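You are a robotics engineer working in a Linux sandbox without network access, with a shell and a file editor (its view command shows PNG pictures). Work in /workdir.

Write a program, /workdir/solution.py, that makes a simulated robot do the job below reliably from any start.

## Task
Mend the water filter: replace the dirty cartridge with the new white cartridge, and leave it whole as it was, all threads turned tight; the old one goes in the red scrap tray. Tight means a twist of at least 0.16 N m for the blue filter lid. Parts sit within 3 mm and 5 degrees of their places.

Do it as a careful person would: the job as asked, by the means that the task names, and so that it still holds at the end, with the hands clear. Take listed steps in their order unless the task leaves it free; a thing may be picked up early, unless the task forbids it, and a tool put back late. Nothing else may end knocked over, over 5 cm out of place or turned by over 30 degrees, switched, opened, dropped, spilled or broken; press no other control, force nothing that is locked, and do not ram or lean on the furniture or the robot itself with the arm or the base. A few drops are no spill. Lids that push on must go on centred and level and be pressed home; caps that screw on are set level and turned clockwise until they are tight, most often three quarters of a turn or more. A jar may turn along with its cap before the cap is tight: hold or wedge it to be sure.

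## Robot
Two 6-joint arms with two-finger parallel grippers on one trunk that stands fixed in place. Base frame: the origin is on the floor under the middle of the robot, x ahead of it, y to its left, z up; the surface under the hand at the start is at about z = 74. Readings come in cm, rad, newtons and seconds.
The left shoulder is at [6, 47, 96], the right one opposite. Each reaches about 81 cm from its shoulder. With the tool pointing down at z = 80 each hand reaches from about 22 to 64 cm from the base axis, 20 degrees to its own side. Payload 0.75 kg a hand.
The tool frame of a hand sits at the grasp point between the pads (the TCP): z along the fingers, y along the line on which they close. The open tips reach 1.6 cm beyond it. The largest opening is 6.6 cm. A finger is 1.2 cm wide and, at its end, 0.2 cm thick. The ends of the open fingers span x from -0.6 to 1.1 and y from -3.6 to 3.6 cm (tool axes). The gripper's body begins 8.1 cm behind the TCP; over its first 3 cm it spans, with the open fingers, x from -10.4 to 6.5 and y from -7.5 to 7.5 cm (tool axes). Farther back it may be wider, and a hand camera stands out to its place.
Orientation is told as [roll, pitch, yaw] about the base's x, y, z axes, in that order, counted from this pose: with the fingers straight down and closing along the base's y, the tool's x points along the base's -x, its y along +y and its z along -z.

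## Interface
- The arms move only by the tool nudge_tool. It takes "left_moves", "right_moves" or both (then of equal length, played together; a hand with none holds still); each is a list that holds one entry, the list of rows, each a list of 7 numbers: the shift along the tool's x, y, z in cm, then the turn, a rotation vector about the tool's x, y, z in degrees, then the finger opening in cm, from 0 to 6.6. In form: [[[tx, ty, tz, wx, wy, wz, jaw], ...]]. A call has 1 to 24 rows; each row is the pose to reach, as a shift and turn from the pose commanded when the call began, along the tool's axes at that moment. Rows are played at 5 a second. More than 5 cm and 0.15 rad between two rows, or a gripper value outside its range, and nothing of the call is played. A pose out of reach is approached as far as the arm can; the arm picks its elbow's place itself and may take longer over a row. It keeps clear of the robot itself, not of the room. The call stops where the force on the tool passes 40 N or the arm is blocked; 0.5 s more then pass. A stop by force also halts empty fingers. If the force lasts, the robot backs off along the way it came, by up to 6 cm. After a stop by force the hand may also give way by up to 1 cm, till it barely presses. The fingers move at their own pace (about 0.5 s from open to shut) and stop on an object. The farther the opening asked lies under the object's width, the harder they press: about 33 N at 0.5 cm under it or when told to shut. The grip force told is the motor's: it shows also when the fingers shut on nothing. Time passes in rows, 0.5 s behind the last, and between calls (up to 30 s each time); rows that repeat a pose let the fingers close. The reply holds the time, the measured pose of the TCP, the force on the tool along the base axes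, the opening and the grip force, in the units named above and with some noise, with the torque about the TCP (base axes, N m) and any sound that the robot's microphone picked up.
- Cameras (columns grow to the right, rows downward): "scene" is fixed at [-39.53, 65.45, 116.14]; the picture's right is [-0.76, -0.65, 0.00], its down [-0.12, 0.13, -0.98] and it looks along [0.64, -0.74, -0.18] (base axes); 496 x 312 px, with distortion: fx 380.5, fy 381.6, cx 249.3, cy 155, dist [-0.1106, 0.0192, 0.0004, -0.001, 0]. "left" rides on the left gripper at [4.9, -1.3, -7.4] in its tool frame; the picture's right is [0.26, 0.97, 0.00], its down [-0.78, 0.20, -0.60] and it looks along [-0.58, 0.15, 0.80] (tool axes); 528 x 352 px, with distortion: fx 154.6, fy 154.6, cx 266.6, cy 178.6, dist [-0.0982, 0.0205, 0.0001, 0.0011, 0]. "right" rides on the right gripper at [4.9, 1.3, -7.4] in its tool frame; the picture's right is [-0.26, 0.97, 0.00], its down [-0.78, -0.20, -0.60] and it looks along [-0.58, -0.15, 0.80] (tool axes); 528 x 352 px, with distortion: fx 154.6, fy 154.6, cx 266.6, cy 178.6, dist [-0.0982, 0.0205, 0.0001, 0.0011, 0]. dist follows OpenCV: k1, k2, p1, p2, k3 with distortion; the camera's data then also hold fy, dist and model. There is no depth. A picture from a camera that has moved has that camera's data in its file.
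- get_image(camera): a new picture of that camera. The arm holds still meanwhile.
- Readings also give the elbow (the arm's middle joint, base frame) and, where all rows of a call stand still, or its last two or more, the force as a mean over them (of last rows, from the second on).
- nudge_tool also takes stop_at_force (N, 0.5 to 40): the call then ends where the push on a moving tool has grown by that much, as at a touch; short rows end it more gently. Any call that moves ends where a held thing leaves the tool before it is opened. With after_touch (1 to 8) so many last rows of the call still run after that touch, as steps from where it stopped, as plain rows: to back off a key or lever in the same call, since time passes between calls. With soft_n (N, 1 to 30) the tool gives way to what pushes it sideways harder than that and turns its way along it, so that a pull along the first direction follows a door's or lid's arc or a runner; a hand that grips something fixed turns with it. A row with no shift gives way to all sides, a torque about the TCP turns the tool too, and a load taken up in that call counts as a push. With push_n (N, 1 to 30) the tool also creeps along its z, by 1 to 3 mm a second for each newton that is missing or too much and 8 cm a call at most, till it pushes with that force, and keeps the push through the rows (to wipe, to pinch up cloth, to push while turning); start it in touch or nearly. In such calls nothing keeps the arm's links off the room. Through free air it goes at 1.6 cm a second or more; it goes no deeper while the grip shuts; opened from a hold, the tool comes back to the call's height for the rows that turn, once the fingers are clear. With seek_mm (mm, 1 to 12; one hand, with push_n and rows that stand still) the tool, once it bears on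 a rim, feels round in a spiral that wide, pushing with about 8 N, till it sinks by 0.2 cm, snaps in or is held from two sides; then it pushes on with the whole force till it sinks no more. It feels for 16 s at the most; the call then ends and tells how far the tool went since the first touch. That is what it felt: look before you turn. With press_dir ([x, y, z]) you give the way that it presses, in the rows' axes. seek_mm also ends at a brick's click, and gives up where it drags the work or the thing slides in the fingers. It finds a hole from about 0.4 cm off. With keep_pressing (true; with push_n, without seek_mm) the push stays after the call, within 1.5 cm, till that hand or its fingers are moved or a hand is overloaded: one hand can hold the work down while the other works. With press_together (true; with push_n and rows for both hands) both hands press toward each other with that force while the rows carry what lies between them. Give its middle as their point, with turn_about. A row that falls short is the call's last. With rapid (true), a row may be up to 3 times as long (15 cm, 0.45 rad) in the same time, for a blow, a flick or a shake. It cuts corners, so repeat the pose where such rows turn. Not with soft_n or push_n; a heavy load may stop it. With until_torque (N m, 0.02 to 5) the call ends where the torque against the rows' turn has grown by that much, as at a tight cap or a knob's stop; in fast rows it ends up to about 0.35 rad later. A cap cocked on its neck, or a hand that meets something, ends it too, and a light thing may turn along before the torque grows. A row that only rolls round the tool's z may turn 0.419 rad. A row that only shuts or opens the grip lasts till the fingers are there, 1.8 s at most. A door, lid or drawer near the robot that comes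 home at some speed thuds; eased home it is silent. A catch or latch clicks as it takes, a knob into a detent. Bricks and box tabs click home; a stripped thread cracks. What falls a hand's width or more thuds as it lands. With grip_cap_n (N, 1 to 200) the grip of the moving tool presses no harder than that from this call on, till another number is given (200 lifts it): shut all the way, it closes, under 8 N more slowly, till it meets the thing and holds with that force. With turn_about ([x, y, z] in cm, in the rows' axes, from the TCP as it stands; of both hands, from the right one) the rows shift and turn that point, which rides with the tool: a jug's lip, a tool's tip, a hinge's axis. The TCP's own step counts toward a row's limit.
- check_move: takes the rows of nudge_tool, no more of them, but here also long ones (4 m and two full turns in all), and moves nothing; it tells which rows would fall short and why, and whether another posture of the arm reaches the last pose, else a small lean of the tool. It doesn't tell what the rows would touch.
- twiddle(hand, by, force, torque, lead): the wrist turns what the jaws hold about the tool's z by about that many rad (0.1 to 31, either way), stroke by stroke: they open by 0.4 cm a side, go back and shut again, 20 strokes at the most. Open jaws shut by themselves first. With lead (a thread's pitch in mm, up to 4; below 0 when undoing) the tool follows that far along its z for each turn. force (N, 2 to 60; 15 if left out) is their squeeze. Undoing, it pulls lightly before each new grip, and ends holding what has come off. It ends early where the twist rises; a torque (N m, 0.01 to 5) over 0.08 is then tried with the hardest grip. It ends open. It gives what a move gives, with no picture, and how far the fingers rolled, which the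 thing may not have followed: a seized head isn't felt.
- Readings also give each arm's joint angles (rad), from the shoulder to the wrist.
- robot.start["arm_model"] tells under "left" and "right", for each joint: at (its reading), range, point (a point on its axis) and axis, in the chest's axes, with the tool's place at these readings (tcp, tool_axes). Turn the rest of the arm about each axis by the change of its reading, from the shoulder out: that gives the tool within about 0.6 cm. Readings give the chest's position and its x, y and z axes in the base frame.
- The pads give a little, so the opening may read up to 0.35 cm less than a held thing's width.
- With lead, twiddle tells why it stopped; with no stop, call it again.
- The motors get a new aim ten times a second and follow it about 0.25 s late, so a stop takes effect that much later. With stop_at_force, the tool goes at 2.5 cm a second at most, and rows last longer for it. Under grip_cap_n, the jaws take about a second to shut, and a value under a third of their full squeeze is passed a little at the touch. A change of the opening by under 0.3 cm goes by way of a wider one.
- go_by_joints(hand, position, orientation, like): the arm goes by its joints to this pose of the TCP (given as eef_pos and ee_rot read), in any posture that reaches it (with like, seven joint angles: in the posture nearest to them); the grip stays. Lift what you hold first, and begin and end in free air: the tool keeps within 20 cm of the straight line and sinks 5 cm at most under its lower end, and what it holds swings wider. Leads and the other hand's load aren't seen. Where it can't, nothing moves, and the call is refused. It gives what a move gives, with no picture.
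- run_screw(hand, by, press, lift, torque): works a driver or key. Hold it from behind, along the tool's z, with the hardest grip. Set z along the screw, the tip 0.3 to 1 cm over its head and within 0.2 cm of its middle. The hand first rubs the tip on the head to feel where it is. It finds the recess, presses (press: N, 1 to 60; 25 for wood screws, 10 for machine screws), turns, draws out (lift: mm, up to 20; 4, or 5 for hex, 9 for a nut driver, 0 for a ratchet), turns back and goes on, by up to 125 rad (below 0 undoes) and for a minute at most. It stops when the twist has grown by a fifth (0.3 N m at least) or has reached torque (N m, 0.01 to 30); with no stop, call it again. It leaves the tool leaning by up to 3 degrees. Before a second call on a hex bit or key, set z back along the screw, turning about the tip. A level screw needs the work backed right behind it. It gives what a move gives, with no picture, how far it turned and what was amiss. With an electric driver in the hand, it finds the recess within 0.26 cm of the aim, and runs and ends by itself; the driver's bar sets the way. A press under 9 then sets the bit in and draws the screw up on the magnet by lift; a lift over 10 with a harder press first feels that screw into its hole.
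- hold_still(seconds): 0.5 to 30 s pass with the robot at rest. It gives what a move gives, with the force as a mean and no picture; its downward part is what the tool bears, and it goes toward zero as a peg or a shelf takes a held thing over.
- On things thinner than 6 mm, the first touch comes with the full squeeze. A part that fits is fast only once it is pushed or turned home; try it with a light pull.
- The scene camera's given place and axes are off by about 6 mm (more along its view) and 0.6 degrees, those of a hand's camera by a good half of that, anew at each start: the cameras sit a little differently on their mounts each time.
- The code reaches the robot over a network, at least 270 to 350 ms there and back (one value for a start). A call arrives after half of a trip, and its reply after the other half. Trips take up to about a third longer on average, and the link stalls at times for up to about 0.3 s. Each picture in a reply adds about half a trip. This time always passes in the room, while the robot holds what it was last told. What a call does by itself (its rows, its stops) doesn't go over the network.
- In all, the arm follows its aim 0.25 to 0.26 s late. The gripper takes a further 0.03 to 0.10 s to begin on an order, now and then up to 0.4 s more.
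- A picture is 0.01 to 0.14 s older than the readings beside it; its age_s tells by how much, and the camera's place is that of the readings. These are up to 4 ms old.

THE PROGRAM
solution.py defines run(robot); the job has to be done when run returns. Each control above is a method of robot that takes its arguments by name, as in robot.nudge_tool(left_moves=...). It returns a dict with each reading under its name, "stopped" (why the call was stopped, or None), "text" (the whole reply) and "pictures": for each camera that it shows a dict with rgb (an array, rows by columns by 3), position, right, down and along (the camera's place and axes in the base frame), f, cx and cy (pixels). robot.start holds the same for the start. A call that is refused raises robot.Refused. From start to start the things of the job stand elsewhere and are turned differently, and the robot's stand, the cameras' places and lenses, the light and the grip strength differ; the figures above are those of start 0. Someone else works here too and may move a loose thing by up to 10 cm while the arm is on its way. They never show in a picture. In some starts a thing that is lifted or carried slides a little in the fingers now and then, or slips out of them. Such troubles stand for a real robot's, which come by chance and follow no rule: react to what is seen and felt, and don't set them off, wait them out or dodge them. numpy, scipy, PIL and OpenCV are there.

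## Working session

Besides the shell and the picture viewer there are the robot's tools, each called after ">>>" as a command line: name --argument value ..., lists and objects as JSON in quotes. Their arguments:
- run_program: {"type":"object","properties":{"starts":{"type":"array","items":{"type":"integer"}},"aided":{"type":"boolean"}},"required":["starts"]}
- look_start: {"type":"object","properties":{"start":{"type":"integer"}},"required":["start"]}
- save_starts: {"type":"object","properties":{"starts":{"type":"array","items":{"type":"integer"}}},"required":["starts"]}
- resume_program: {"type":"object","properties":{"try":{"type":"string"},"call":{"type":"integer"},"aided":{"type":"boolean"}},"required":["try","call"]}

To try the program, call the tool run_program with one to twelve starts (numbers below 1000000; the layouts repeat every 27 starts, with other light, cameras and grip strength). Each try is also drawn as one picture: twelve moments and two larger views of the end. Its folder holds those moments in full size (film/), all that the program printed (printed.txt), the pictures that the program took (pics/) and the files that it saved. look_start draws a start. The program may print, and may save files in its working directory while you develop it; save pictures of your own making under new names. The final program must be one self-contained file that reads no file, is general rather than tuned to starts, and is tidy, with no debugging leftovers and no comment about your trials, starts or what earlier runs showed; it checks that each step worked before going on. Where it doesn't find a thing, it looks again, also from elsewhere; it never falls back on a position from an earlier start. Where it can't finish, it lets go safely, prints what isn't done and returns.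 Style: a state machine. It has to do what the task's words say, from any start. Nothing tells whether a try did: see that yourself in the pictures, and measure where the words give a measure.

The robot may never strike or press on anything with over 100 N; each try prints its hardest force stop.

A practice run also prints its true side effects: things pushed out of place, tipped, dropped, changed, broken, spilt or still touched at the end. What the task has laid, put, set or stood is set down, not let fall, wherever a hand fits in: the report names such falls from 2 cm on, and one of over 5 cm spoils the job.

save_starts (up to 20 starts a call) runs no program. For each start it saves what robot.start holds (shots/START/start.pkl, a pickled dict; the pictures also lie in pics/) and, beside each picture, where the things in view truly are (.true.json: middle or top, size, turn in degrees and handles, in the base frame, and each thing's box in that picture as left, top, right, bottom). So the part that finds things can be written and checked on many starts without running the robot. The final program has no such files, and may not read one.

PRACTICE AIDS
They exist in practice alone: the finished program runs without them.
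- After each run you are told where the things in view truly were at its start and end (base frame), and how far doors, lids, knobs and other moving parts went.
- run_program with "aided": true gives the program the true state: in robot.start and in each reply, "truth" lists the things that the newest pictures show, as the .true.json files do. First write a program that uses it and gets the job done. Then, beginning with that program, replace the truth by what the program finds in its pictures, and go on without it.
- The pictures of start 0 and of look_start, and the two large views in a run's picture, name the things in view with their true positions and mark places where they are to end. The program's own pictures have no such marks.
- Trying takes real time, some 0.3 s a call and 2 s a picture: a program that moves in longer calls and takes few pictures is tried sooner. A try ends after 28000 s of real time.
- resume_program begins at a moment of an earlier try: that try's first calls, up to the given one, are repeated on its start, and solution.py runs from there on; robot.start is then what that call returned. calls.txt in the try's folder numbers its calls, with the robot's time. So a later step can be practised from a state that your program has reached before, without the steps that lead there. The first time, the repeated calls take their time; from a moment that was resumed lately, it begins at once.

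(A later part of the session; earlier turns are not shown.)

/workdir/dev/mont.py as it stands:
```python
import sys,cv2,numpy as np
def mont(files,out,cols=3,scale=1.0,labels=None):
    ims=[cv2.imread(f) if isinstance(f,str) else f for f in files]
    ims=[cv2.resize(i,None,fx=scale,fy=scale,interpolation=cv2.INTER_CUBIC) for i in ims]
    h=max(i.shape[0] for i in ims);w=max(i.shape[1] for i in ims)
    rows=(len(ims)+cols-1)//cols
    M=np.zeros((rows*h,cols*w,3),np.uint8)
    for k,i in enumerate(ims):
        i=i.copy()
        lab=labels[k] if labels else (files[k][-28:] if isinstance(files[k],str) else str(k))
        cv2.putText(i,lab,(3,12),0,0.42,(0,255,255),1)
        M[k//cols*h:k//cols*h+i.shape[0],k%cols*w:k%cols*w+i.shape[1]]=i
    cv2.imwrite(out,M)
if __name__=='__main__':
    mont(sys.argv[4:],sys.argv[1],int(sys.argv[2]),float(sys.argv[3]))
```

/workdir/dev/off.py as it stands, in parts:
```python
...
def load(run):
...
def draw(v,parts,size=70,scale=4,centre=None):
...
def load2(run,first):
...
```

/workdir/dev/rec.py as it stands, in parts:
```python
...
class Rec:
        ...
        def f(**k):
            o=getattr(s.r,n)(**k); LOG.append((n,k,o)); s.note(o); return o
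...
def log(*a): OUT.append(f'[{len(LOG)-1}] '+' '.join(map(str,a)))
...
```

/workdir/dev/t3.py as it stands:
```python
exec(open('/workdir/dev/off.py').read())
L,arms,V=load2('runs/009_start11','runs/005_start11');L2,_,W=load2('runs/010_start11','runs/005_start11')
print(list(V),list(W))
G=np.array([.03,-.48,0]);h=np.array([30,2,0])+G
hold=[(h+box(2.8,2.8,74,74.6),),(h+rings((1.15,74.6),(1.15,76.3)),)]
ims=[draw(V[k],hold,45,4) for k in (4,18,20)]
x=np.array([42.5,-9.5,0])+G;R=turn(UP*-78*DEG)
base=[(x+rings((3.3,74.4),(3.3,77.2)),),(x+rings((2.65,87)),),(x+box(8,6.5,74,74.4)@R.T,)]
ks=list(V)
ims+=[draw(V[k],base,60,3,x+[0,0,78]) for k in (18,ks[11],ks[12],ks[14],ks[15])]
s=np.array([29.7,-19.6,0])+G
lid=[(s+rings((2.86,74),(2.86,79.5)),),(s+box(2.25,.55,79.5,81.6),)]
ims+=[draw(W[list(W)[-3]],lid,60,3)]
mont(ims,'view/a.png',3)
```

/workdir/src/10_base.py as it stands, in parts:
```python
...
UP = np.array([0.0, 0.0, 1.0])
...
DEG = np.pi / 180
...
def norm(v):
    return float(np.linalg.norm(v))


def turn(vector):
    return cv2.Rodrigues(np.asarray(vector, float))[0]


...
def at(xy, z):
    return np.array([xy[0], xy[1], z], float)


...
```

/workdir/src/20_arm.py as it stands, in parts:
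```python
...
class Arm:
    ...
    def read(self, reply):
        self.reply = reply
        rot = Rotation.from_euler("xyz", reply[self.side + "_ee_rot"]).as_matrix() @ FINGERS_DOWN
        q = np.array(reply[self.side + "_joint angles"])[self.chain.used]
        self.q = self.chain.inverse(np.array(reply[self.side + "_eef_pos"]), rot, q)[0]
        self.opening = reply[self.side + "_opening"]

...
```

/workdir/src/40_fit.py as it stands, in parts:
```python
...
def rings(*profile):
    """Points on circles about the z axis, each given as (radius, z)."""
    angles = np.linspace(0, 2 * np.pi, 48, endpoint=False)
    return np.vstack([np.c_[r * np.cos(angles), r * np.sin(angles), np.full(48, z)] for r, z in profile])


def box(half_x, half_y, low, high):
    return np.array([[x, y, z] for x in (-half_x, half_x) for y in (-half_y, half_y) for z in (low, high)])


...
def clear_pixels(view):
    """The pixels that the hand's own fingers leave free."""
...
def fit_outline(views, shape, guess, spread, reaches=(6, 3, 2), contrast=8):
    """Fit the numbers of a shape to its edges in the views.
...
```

View /workdir/view/a.png

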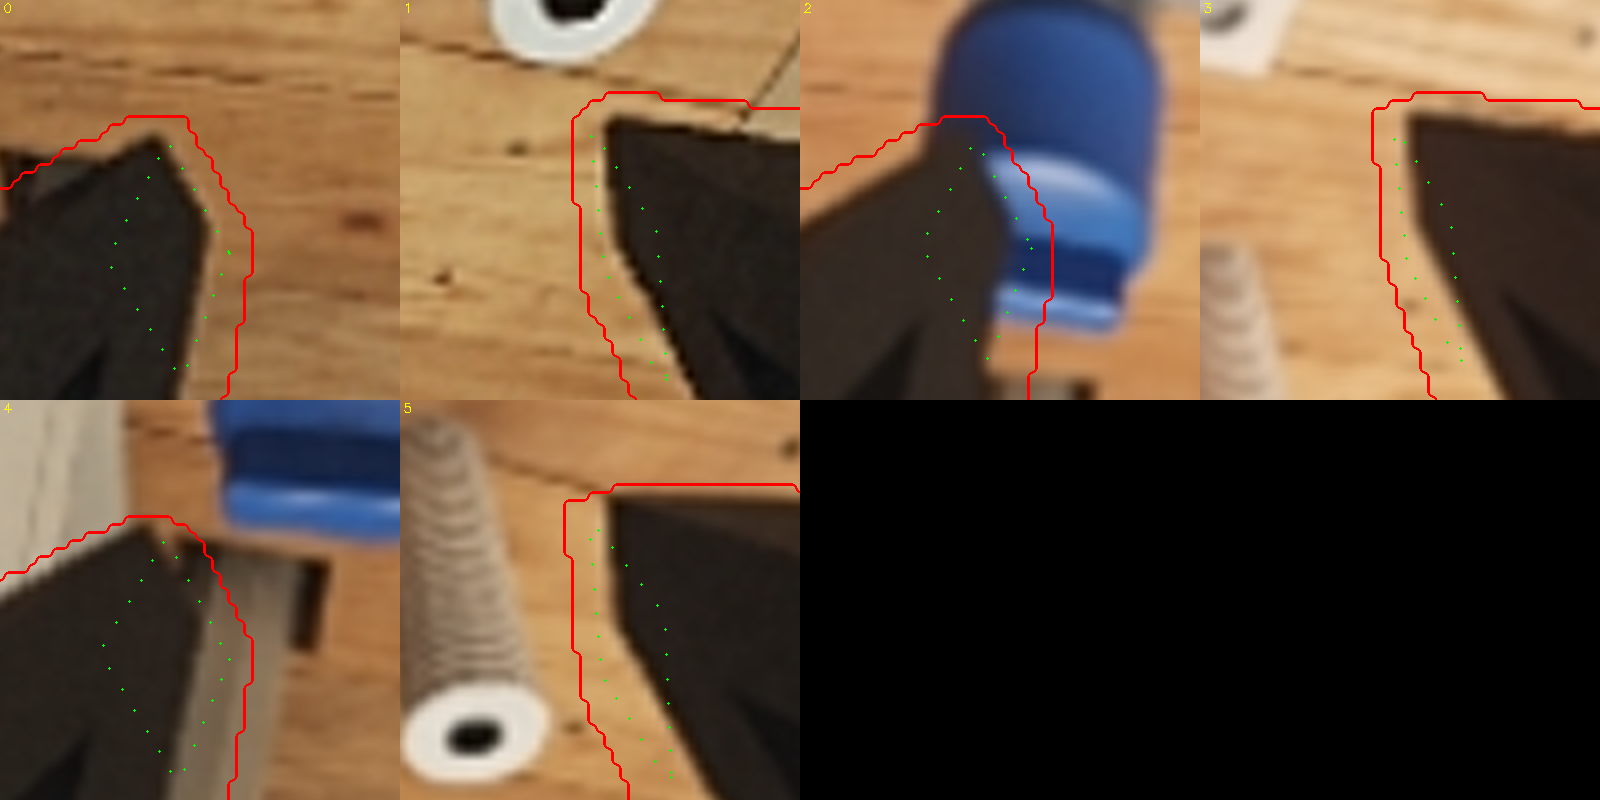

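```bash
cd /workdir && sed -i 's/(4,18,20)/(3,17,19)/; s/(18,ks\[11\],ks\[12\],ks\[14\],ks\[15\])/(17,50,52,61,63)/' dev/t3.py && python3 dev/t3.py
```

```text
['left', 3, 9, 12, 14, 17, 19, 30, 33, 41, 48, 50, 52, 59, 61, 63, 66, 73, 76, 82, 83, 97] [1, 4, 17, 28, 32, 37, 43]
```

View /workdir/view/a.png

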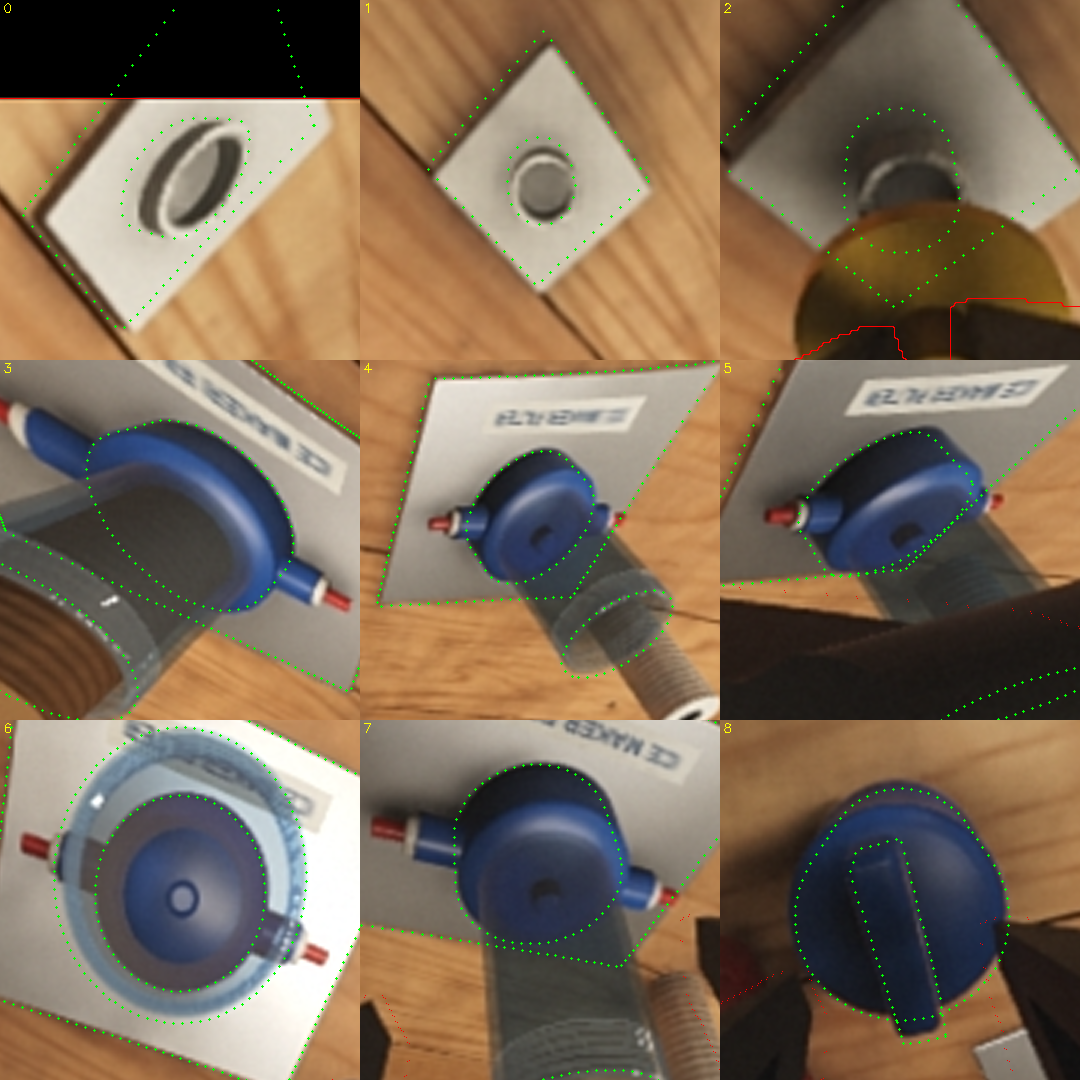

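```bash
cd /workdir && cat > dev/t4.py <<'E'
exec(open('/workdir/dev/off.py').read())
L,arms,V=load2('runs/009_start11','runs/005_start11');L2,_,W=load2('runs/010_start11','runs/005_start11');_,_,U=load2('runs/008_start11','runs/005_start11')
G=np.array([.03,-.48,0]);ims=[]
def go(name,vs,f,x,sp,size=45,scale=4,c=None):
    x,q=fit_outline(vs,f,x,sp,(8,5,3,2,2));print(name,x,q)
    ims.extend(cv2.resize(draw(v,f(x),size,scale,c),(360,360)) for v in vs[:2])
B=(-1,0,1)
go('holder',[V[k] for k in (17,19,3,9,12)]+[W[17],W[28]],lambda x:[(at(x,0)+box(x[3],x[3],x[4],x[4])@turn(UP*x[2]).T,(0,0,1),0),(at(x,0)+rings((x[5],x[4]),(x[5],76.3)),(0,0,-1),0)],[30,1.5,0,2.8,75,1],[1,1,.1,.3,.5,.2])
go('base',[V[k] for k in (63,50,17,52,61,59,30)],lambda x:[(at(x,0)+box(x[3],x[4],74.4,74.4)@turn(UP*x[2]).T,B,0),(at(x,0)+rings((x[5],74.4),(x[5],x[6]),(x[5]-.3,x[6]+.3)),(-1,0,0),1),(at(x,0)+rings((2.6,77.6),(2.6,90)),None,1)],[42.5,-10,-78*DEG,8,6.5,3.3,77.4],[1,1,.1,.3,.3,.2,.3],60,3)
print(list(U))
go('cap',[V[3],V[9]]+[U[k] for k in list(U)[-7:-1]],lambda x:[(at(x,0)+rings((x[2],x[3]),(x[2],x[4])),(.3,.7,-1.5),0),(at(x,0)+rings((.65,90.2),(.65,91.3)),None,1)],[42.5,-10,2.15,89.8,90.2],[1,1,.1,.3,.3])
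go('white',[V[73],V[66]],lambda x:[(at(x,0)+rings((x[2],x[4])),(0,0,1),0),(at(x,0)+rings((x[3],x[4])),(0,0,-1),0),(at(x,0)+rings((x[5],74),(x[5],85.5)),B,0)],[47.8,4.1,1.95,.75,86.2,1.95],[1,1,.1,.1,.3,.1],80,2)
a2,V2,T=pickle.load(open(f'runs/004_start11/cal.pkl','rb'))
vs=[v for v in V2.values() if v.arm is a2['right']];vs.sort(key=lambda v:norm(v.p-[43,-10,90]))
go('lid',vs[:10],lambda x:[(at(x,0)+rings((x[3],x[4]),(x[3],x[5]),(x[3]-.3,x[5]+.3)),B,1),(at(x,0)+box(x[6],.55,91,x[7])@turn(UP*x[2]).T,B,1),(at(x,0)+rings((3.3,74.4),(3.3,77.6)),None,1)],[42.9,-10,-81*DEG,2.86,85.9,91.3,2.25,93.5],[1,1,.1,.1,.3,.3,.1,.2],60,3)
mont(ims,'view/a.png',4)
out=[]
for v in (V[17],V[50],V[61],V[14],V[83],W[43]):
    im=np.clip(v.rgb[...,::-1]**.6*10,0,255).astype(np.uint8).copy();m=clear_pixels(v);im[m!=cv2.erode(m,np.ones((3,3)))]=(0,0,255);out.append(im)
mont(out,'view/b.png',3)
E
python3 dev/t4.py
```

```text
holder [29.94  1.77 -0.01  2.8  75.    0.84] 0.7770114942528735
base [42.47 -9.92 -1.38  8.04  6.57  3.32 78.1 ] 0.7567567567567568
['right', 10, 12, 15, 17, 19, 21, 24]
cap [42.45 -9.95  2.15 89.83 90.26] 0.7109634551495017
white [47.72  4.13  1.95  0.83 86.19  1.98] 0.6545454545454545
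lid [ 42.71 -10.02  -1.41   2.87  86.31  91.41   2.27  93.39] 0.8245838668373879
```

View /workdir/view/a.png

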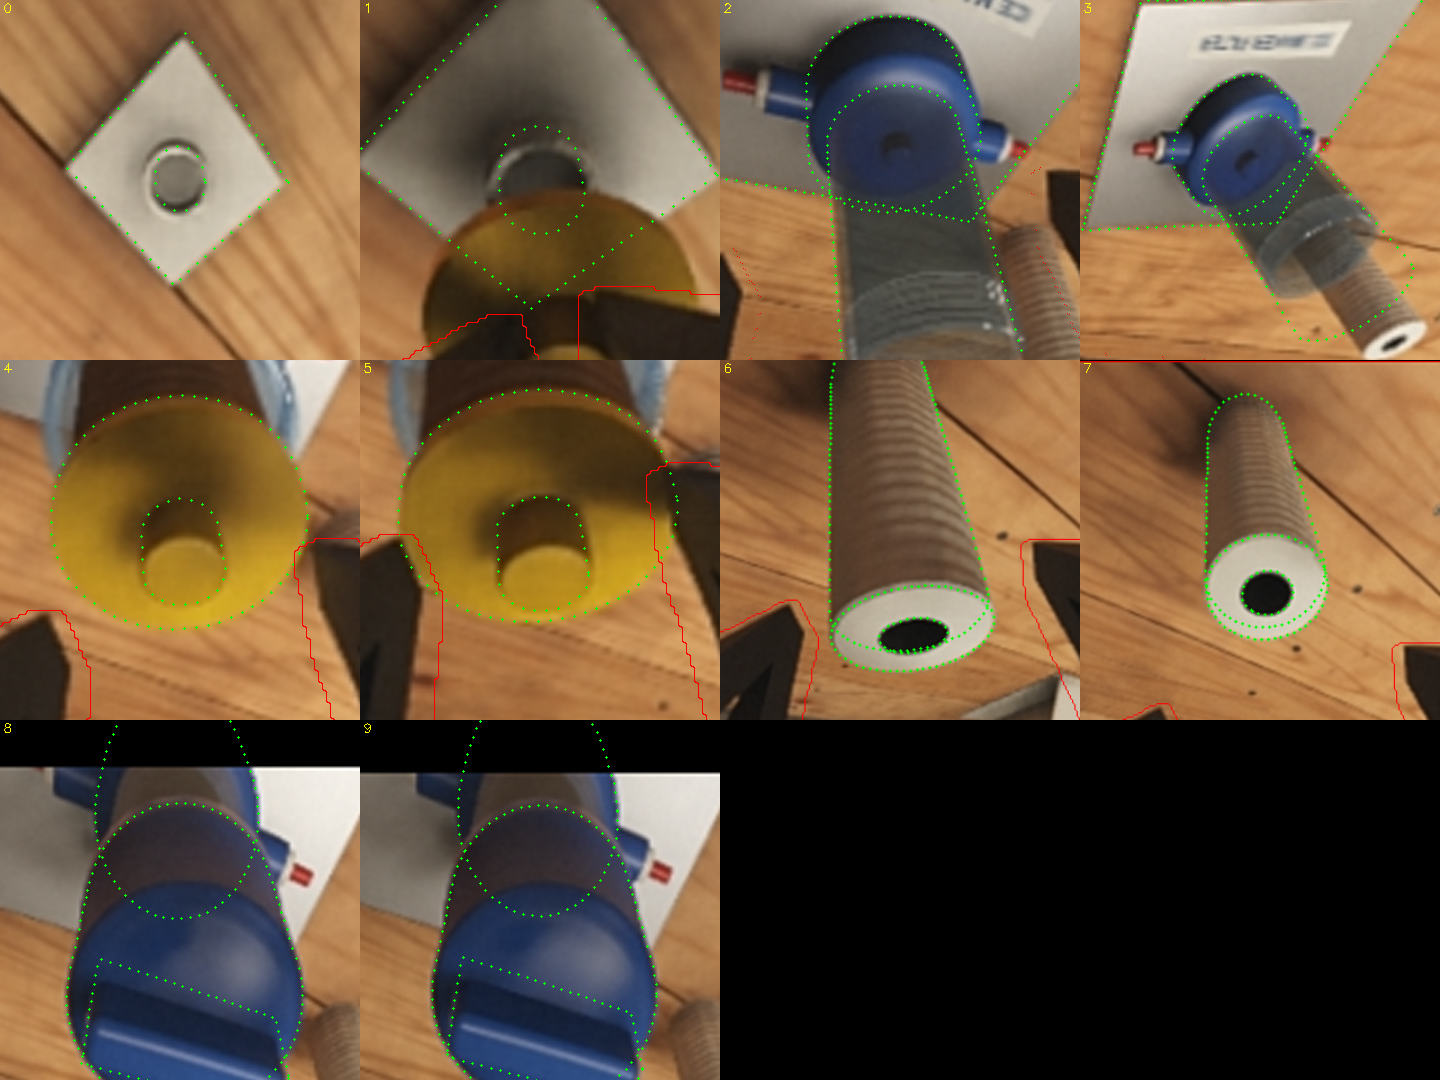

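View /workdir/view/b.png

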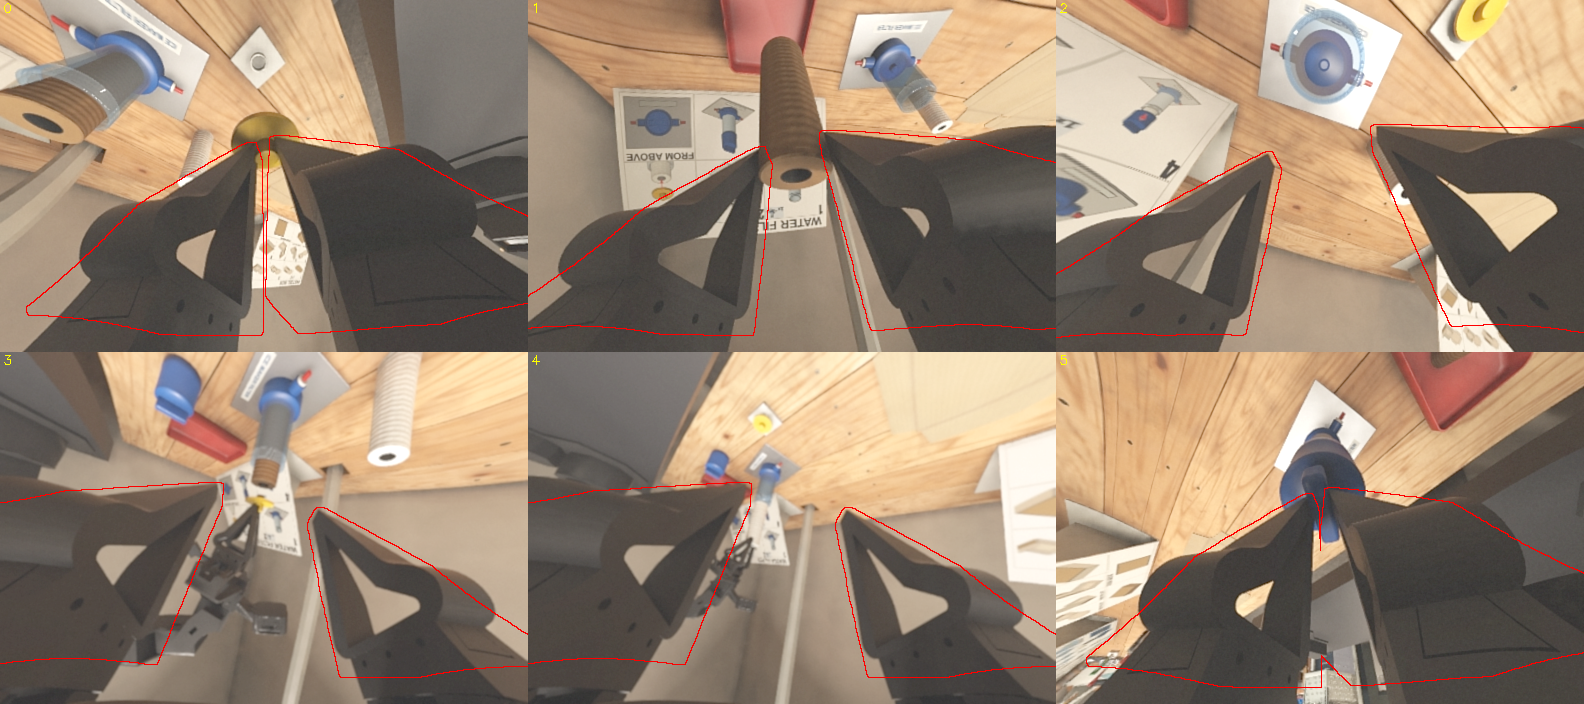

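```bash
cd /workdir && cut -c1-200 runs/006_start11/dev.txt | head -12; python3 - <<'E'
import pickle
L=pickle.load(open('/workdir/runs/012_start11/log.pkl','rb'))
print(L[5][2]['text']);print(L[5][2].keys())
L=pickle.load(open('/workdir/runs/011_start11/log.pkl','rb'))
print(L[2][2]['text'])
print([t for t in L[2][2]['truth'] if 'pizza' not in t['name']])
E
```

```text
[1] [ 42.93 -10.24  93.27] [  0.1   0.3 -82.6] F[4.3, 2.8, 7.6] Tz0.19 j1.12/25.9   blue  [42.9, -9.7, 89.7] y-81.0 t0 | water [42.9, -9.7, 80.5] y-81.0 t0
[2] [ 42.95 -10.21  93.29] [  0.8   0.2 -48.9] F[1.3, 0.4, 6.1] Tz-0.08 j1.12/25.7   blue  [42.9, -9.7, 89.7] y-50.0 t0 | water [42.9, -9.7, 80.5] y-81.0 t0
[3] [ 42.98 -10.19  93.34] [  1.   -0.4 -13.7] F[4.7, 4.2, 9.7] Tz-0.02 j1.12/26.2   blue  [42.9, -9.7, 89.8] y-14.0 t0 | water [42.9, -9.7, 80.5] y-81.0 t0
[4] [ 42.97 -10.16  93.38] [ 0.8 -1.  21.1] F[-0.7, -0.3, 6.3] Tz-0.08 j1.09/25.9   blue  [42.9, -9.7, 89.8] y21.0 t0 | water [42.9, -9.7, 80.5] y-81.0 t0
[5] [ 42.98 -10.11  93.37] [-0.1 -1.4 56.4] F[1.3, 1.4, 12.5] Tz-0.09 j1.09/26.2   blue  [42.9, -9.7, 89.8] y56.0 t0 | water [42.9, -9.7, 80.5] y-81.0 t0
[6] [ 42.94 -10.1   93.4 ] [-0.7 -1.1 91.4] F[-2.4, -2.6, 6.7] Tz-0.06 j1.09/26.0   blue  [42.9, -9.7, 89.9] y91.0 t0 | water [42.9, -9.7, 80.5] y-81.0 t0
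[7] [ 42.89 -10.12  93.43] [ -1.2  -0.4 126.4] F[2.1, 2.6, 11.1] Tz-0.03 j1.12/26.0   blue  [42.9, -9.7, 89.9] y127.0 t0 | water [42.9, -9.7, 80.5] y-81.0 t0
[8] [ 42.87 -10.15  93.45] [ -1.2   0.4 161.4] F[0.2, 1.0, 9.9] Tz-0.07 j1.12/26.4   blue  [42.9, -9.7, 89.9] y162.0 t0 | water [42.9, -9.7, 80.5] y-81.0 t0
[9] [ 42.89 -10.2   93.45] [  -0.8    0.9 -163.7] F[-6.8, -6.4, 4.9] Tz-0.09 j1.09/26.1   blue  [42.9, -9.7, 89.9] y-164.0 t0 | water [42.9, -9.7, 80.5] y-81.0 t0
clock: 531.7
left_eef_pos: [26.13, 20.36, 104.0]
left_ee_rot: [0.022, -0.597, -0.929]
left_ft_force: [-0.1, -0.6, -0.1]
left_mean force: [0.35, -0.23, -0.24]
left_ft_torque: [-0.04, 0.0, 0.02]
left_opening: 6.61
left_grasp_force: 0.1
left_joint angles: [0.942, -0.44, 0.0, 2.183, -0.044, 0.803, 0.042]
left_elbow: [1.7, 53.01, 125.69]
right_eef_pos: [42.42, -9.3, 93.85]
right_ee_rot: [-0.03, -0.061, 2.267]
right_ft_force: [1.2, 0.1, 13.0]
right_mean force: [1.67, -0.22, 12.84]
right_ft_torque: [-0.4, 0.16, 0.27]
right_opening: 1.12
right_grasp_force: 25.3
right_joint angles: [0.78, 0.602, 0.0, 1.086, 0.059, 1.417, -1.496]
right_elbow: [21.61, -31.59, 117.27]
right joints allow a turn about the tool's z of: [4.538, -1.571]
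chest position: [-0.0, -0.02, 95.99]
chest axes: [[1.0, 0.0, 0.0003], [0.0, 1.0, 0.0001], [-0.0003, -0.0001, 1.0]]
dict_keys(['stopped', 'text', 'clock', 'left_eef_pos', 'left_ee_rot', 'left_ft_force', 'left_mean force', 'left_ft_torque', 'left_opening', 'left_grasp_force', 'left_joint angles', 'left_elbow', 'right_eef_pos', 'right_ee_rot', 'right_ft_force', 'right_mean force', 'right_ft_torque', 'right_opening', 'right_grasp_force', 'right_joint angles', 'right_elbow', "right joints allow a turn about the tool's z of", 'chest position', 'chest axes', 'truth', 'pictures'])
clock: 411.9
left_eef_pos: [26.13, 20.36, 103.98]
left_ee_rot: [0.022, -0.597, -0.929]
left_ft_force: [-0.1, -0.1, 0.9]
left_ft_torque: [-0.04, 0.04, -0.01]
left_opening: 6.61
left_grasp_force: 0.1
left_joint angles: [0.942, -0.44, 0.0, 2.183, -0.044, 0.803, 0.04]
left_elbow: [1.68, 53.0, 125.71]
right_eef_pos: [42.33, -9.39, 94.56]
right_ee_rot: [0.007, -0.072, 1.805]
right_ft_force: [-2.4, -1.9, 5.6]
right_ft_torque: [-0.21, -0.11, 0.05]
right_opening: 1.09
right_grasp_force: 25.8
right_joint angles: [0.778, 0.597, 0.0, 1.072, 0.065, 1.442, -1.035]
right_elbow: [21.52, -31.7, 117.4]
right joints allow a turn about the tool's z of: [4.014, -1.92]
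chest position: [0.01, -0.01, 95.99]
chest axes: [[1.0, 0.0, 0.0001], [0.0, 1.0, 0.0], [-0.0001, 0.0, 1.0]]
[{'name': 'water filter housing', 'centre': [42.5, -9.5, 80.5], 'size': [16.0, 13.0, 13.0], 'yaw': -78.0, 'tilt': 0, 'foot_top_z': [74.0, 87.0]}, {'name': 'white cartridge', 'centre': [42.6, -9.5, 83.7], 'size': [3.9, 3.9, 12.2], 'yaw': -109.0, 'tilt': 0, 'foot_top_z': [77.6, 89.8]}, {'name': 'yellow centring cap', 'centre': [42.6, -9.5, 90.1], 'size': [4.3, 4.3, 2.4], 'yaw': -73.0, 'tilt': 0, 'foot_top_z': [88.9, 91.3]}, {'name': 'blue filter lid', 'centre': [42.5, -9.5, 90.6], 'size': [5.9, 5.9, 7.6], 'yaw': 105.0, 'tilt': 0, 'foot_top_z': [86.8, 94.4]}, {'name': 'dirty cartridge', 'centre': [39.4, -31.9, 80.5], 'size': [3.9, 3.9, 12.2], 'yaw': -99.0, 'tilt': 0, 'foot_top_z': [74.4, 86.6]}, {'name': 'scrap tray', 'top': [39.0, -32.0, 74.4], 'size': [11.4, 17.4], 'yaw': -90.0}, {'name': 'cap holder', 'centre': [30.1, 2.0, 75.1], 'size': [5.6, 5.6, 2.3], 'yaw': -90.0, 'tilt': 0, 'foot_top_z': [74.0, 76.3]}, {'name': 'red scrap tray', 'centre': [39.0, -32.0, 75.5], 'size': [12.0, 18.0, 3.0], 'yaw': -90.0, 'tilt': 0, 'foot_top_z': [74.0, 77.0]}, {'name': 'leaflet', 'centre': [62.9, -39.1, 87.3], 'size': [42.0, 19.3, 26.5], 'yaw': -89.0, 'tilt': 0, 'foot_top_z': [74.0, 100.5]}]
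```

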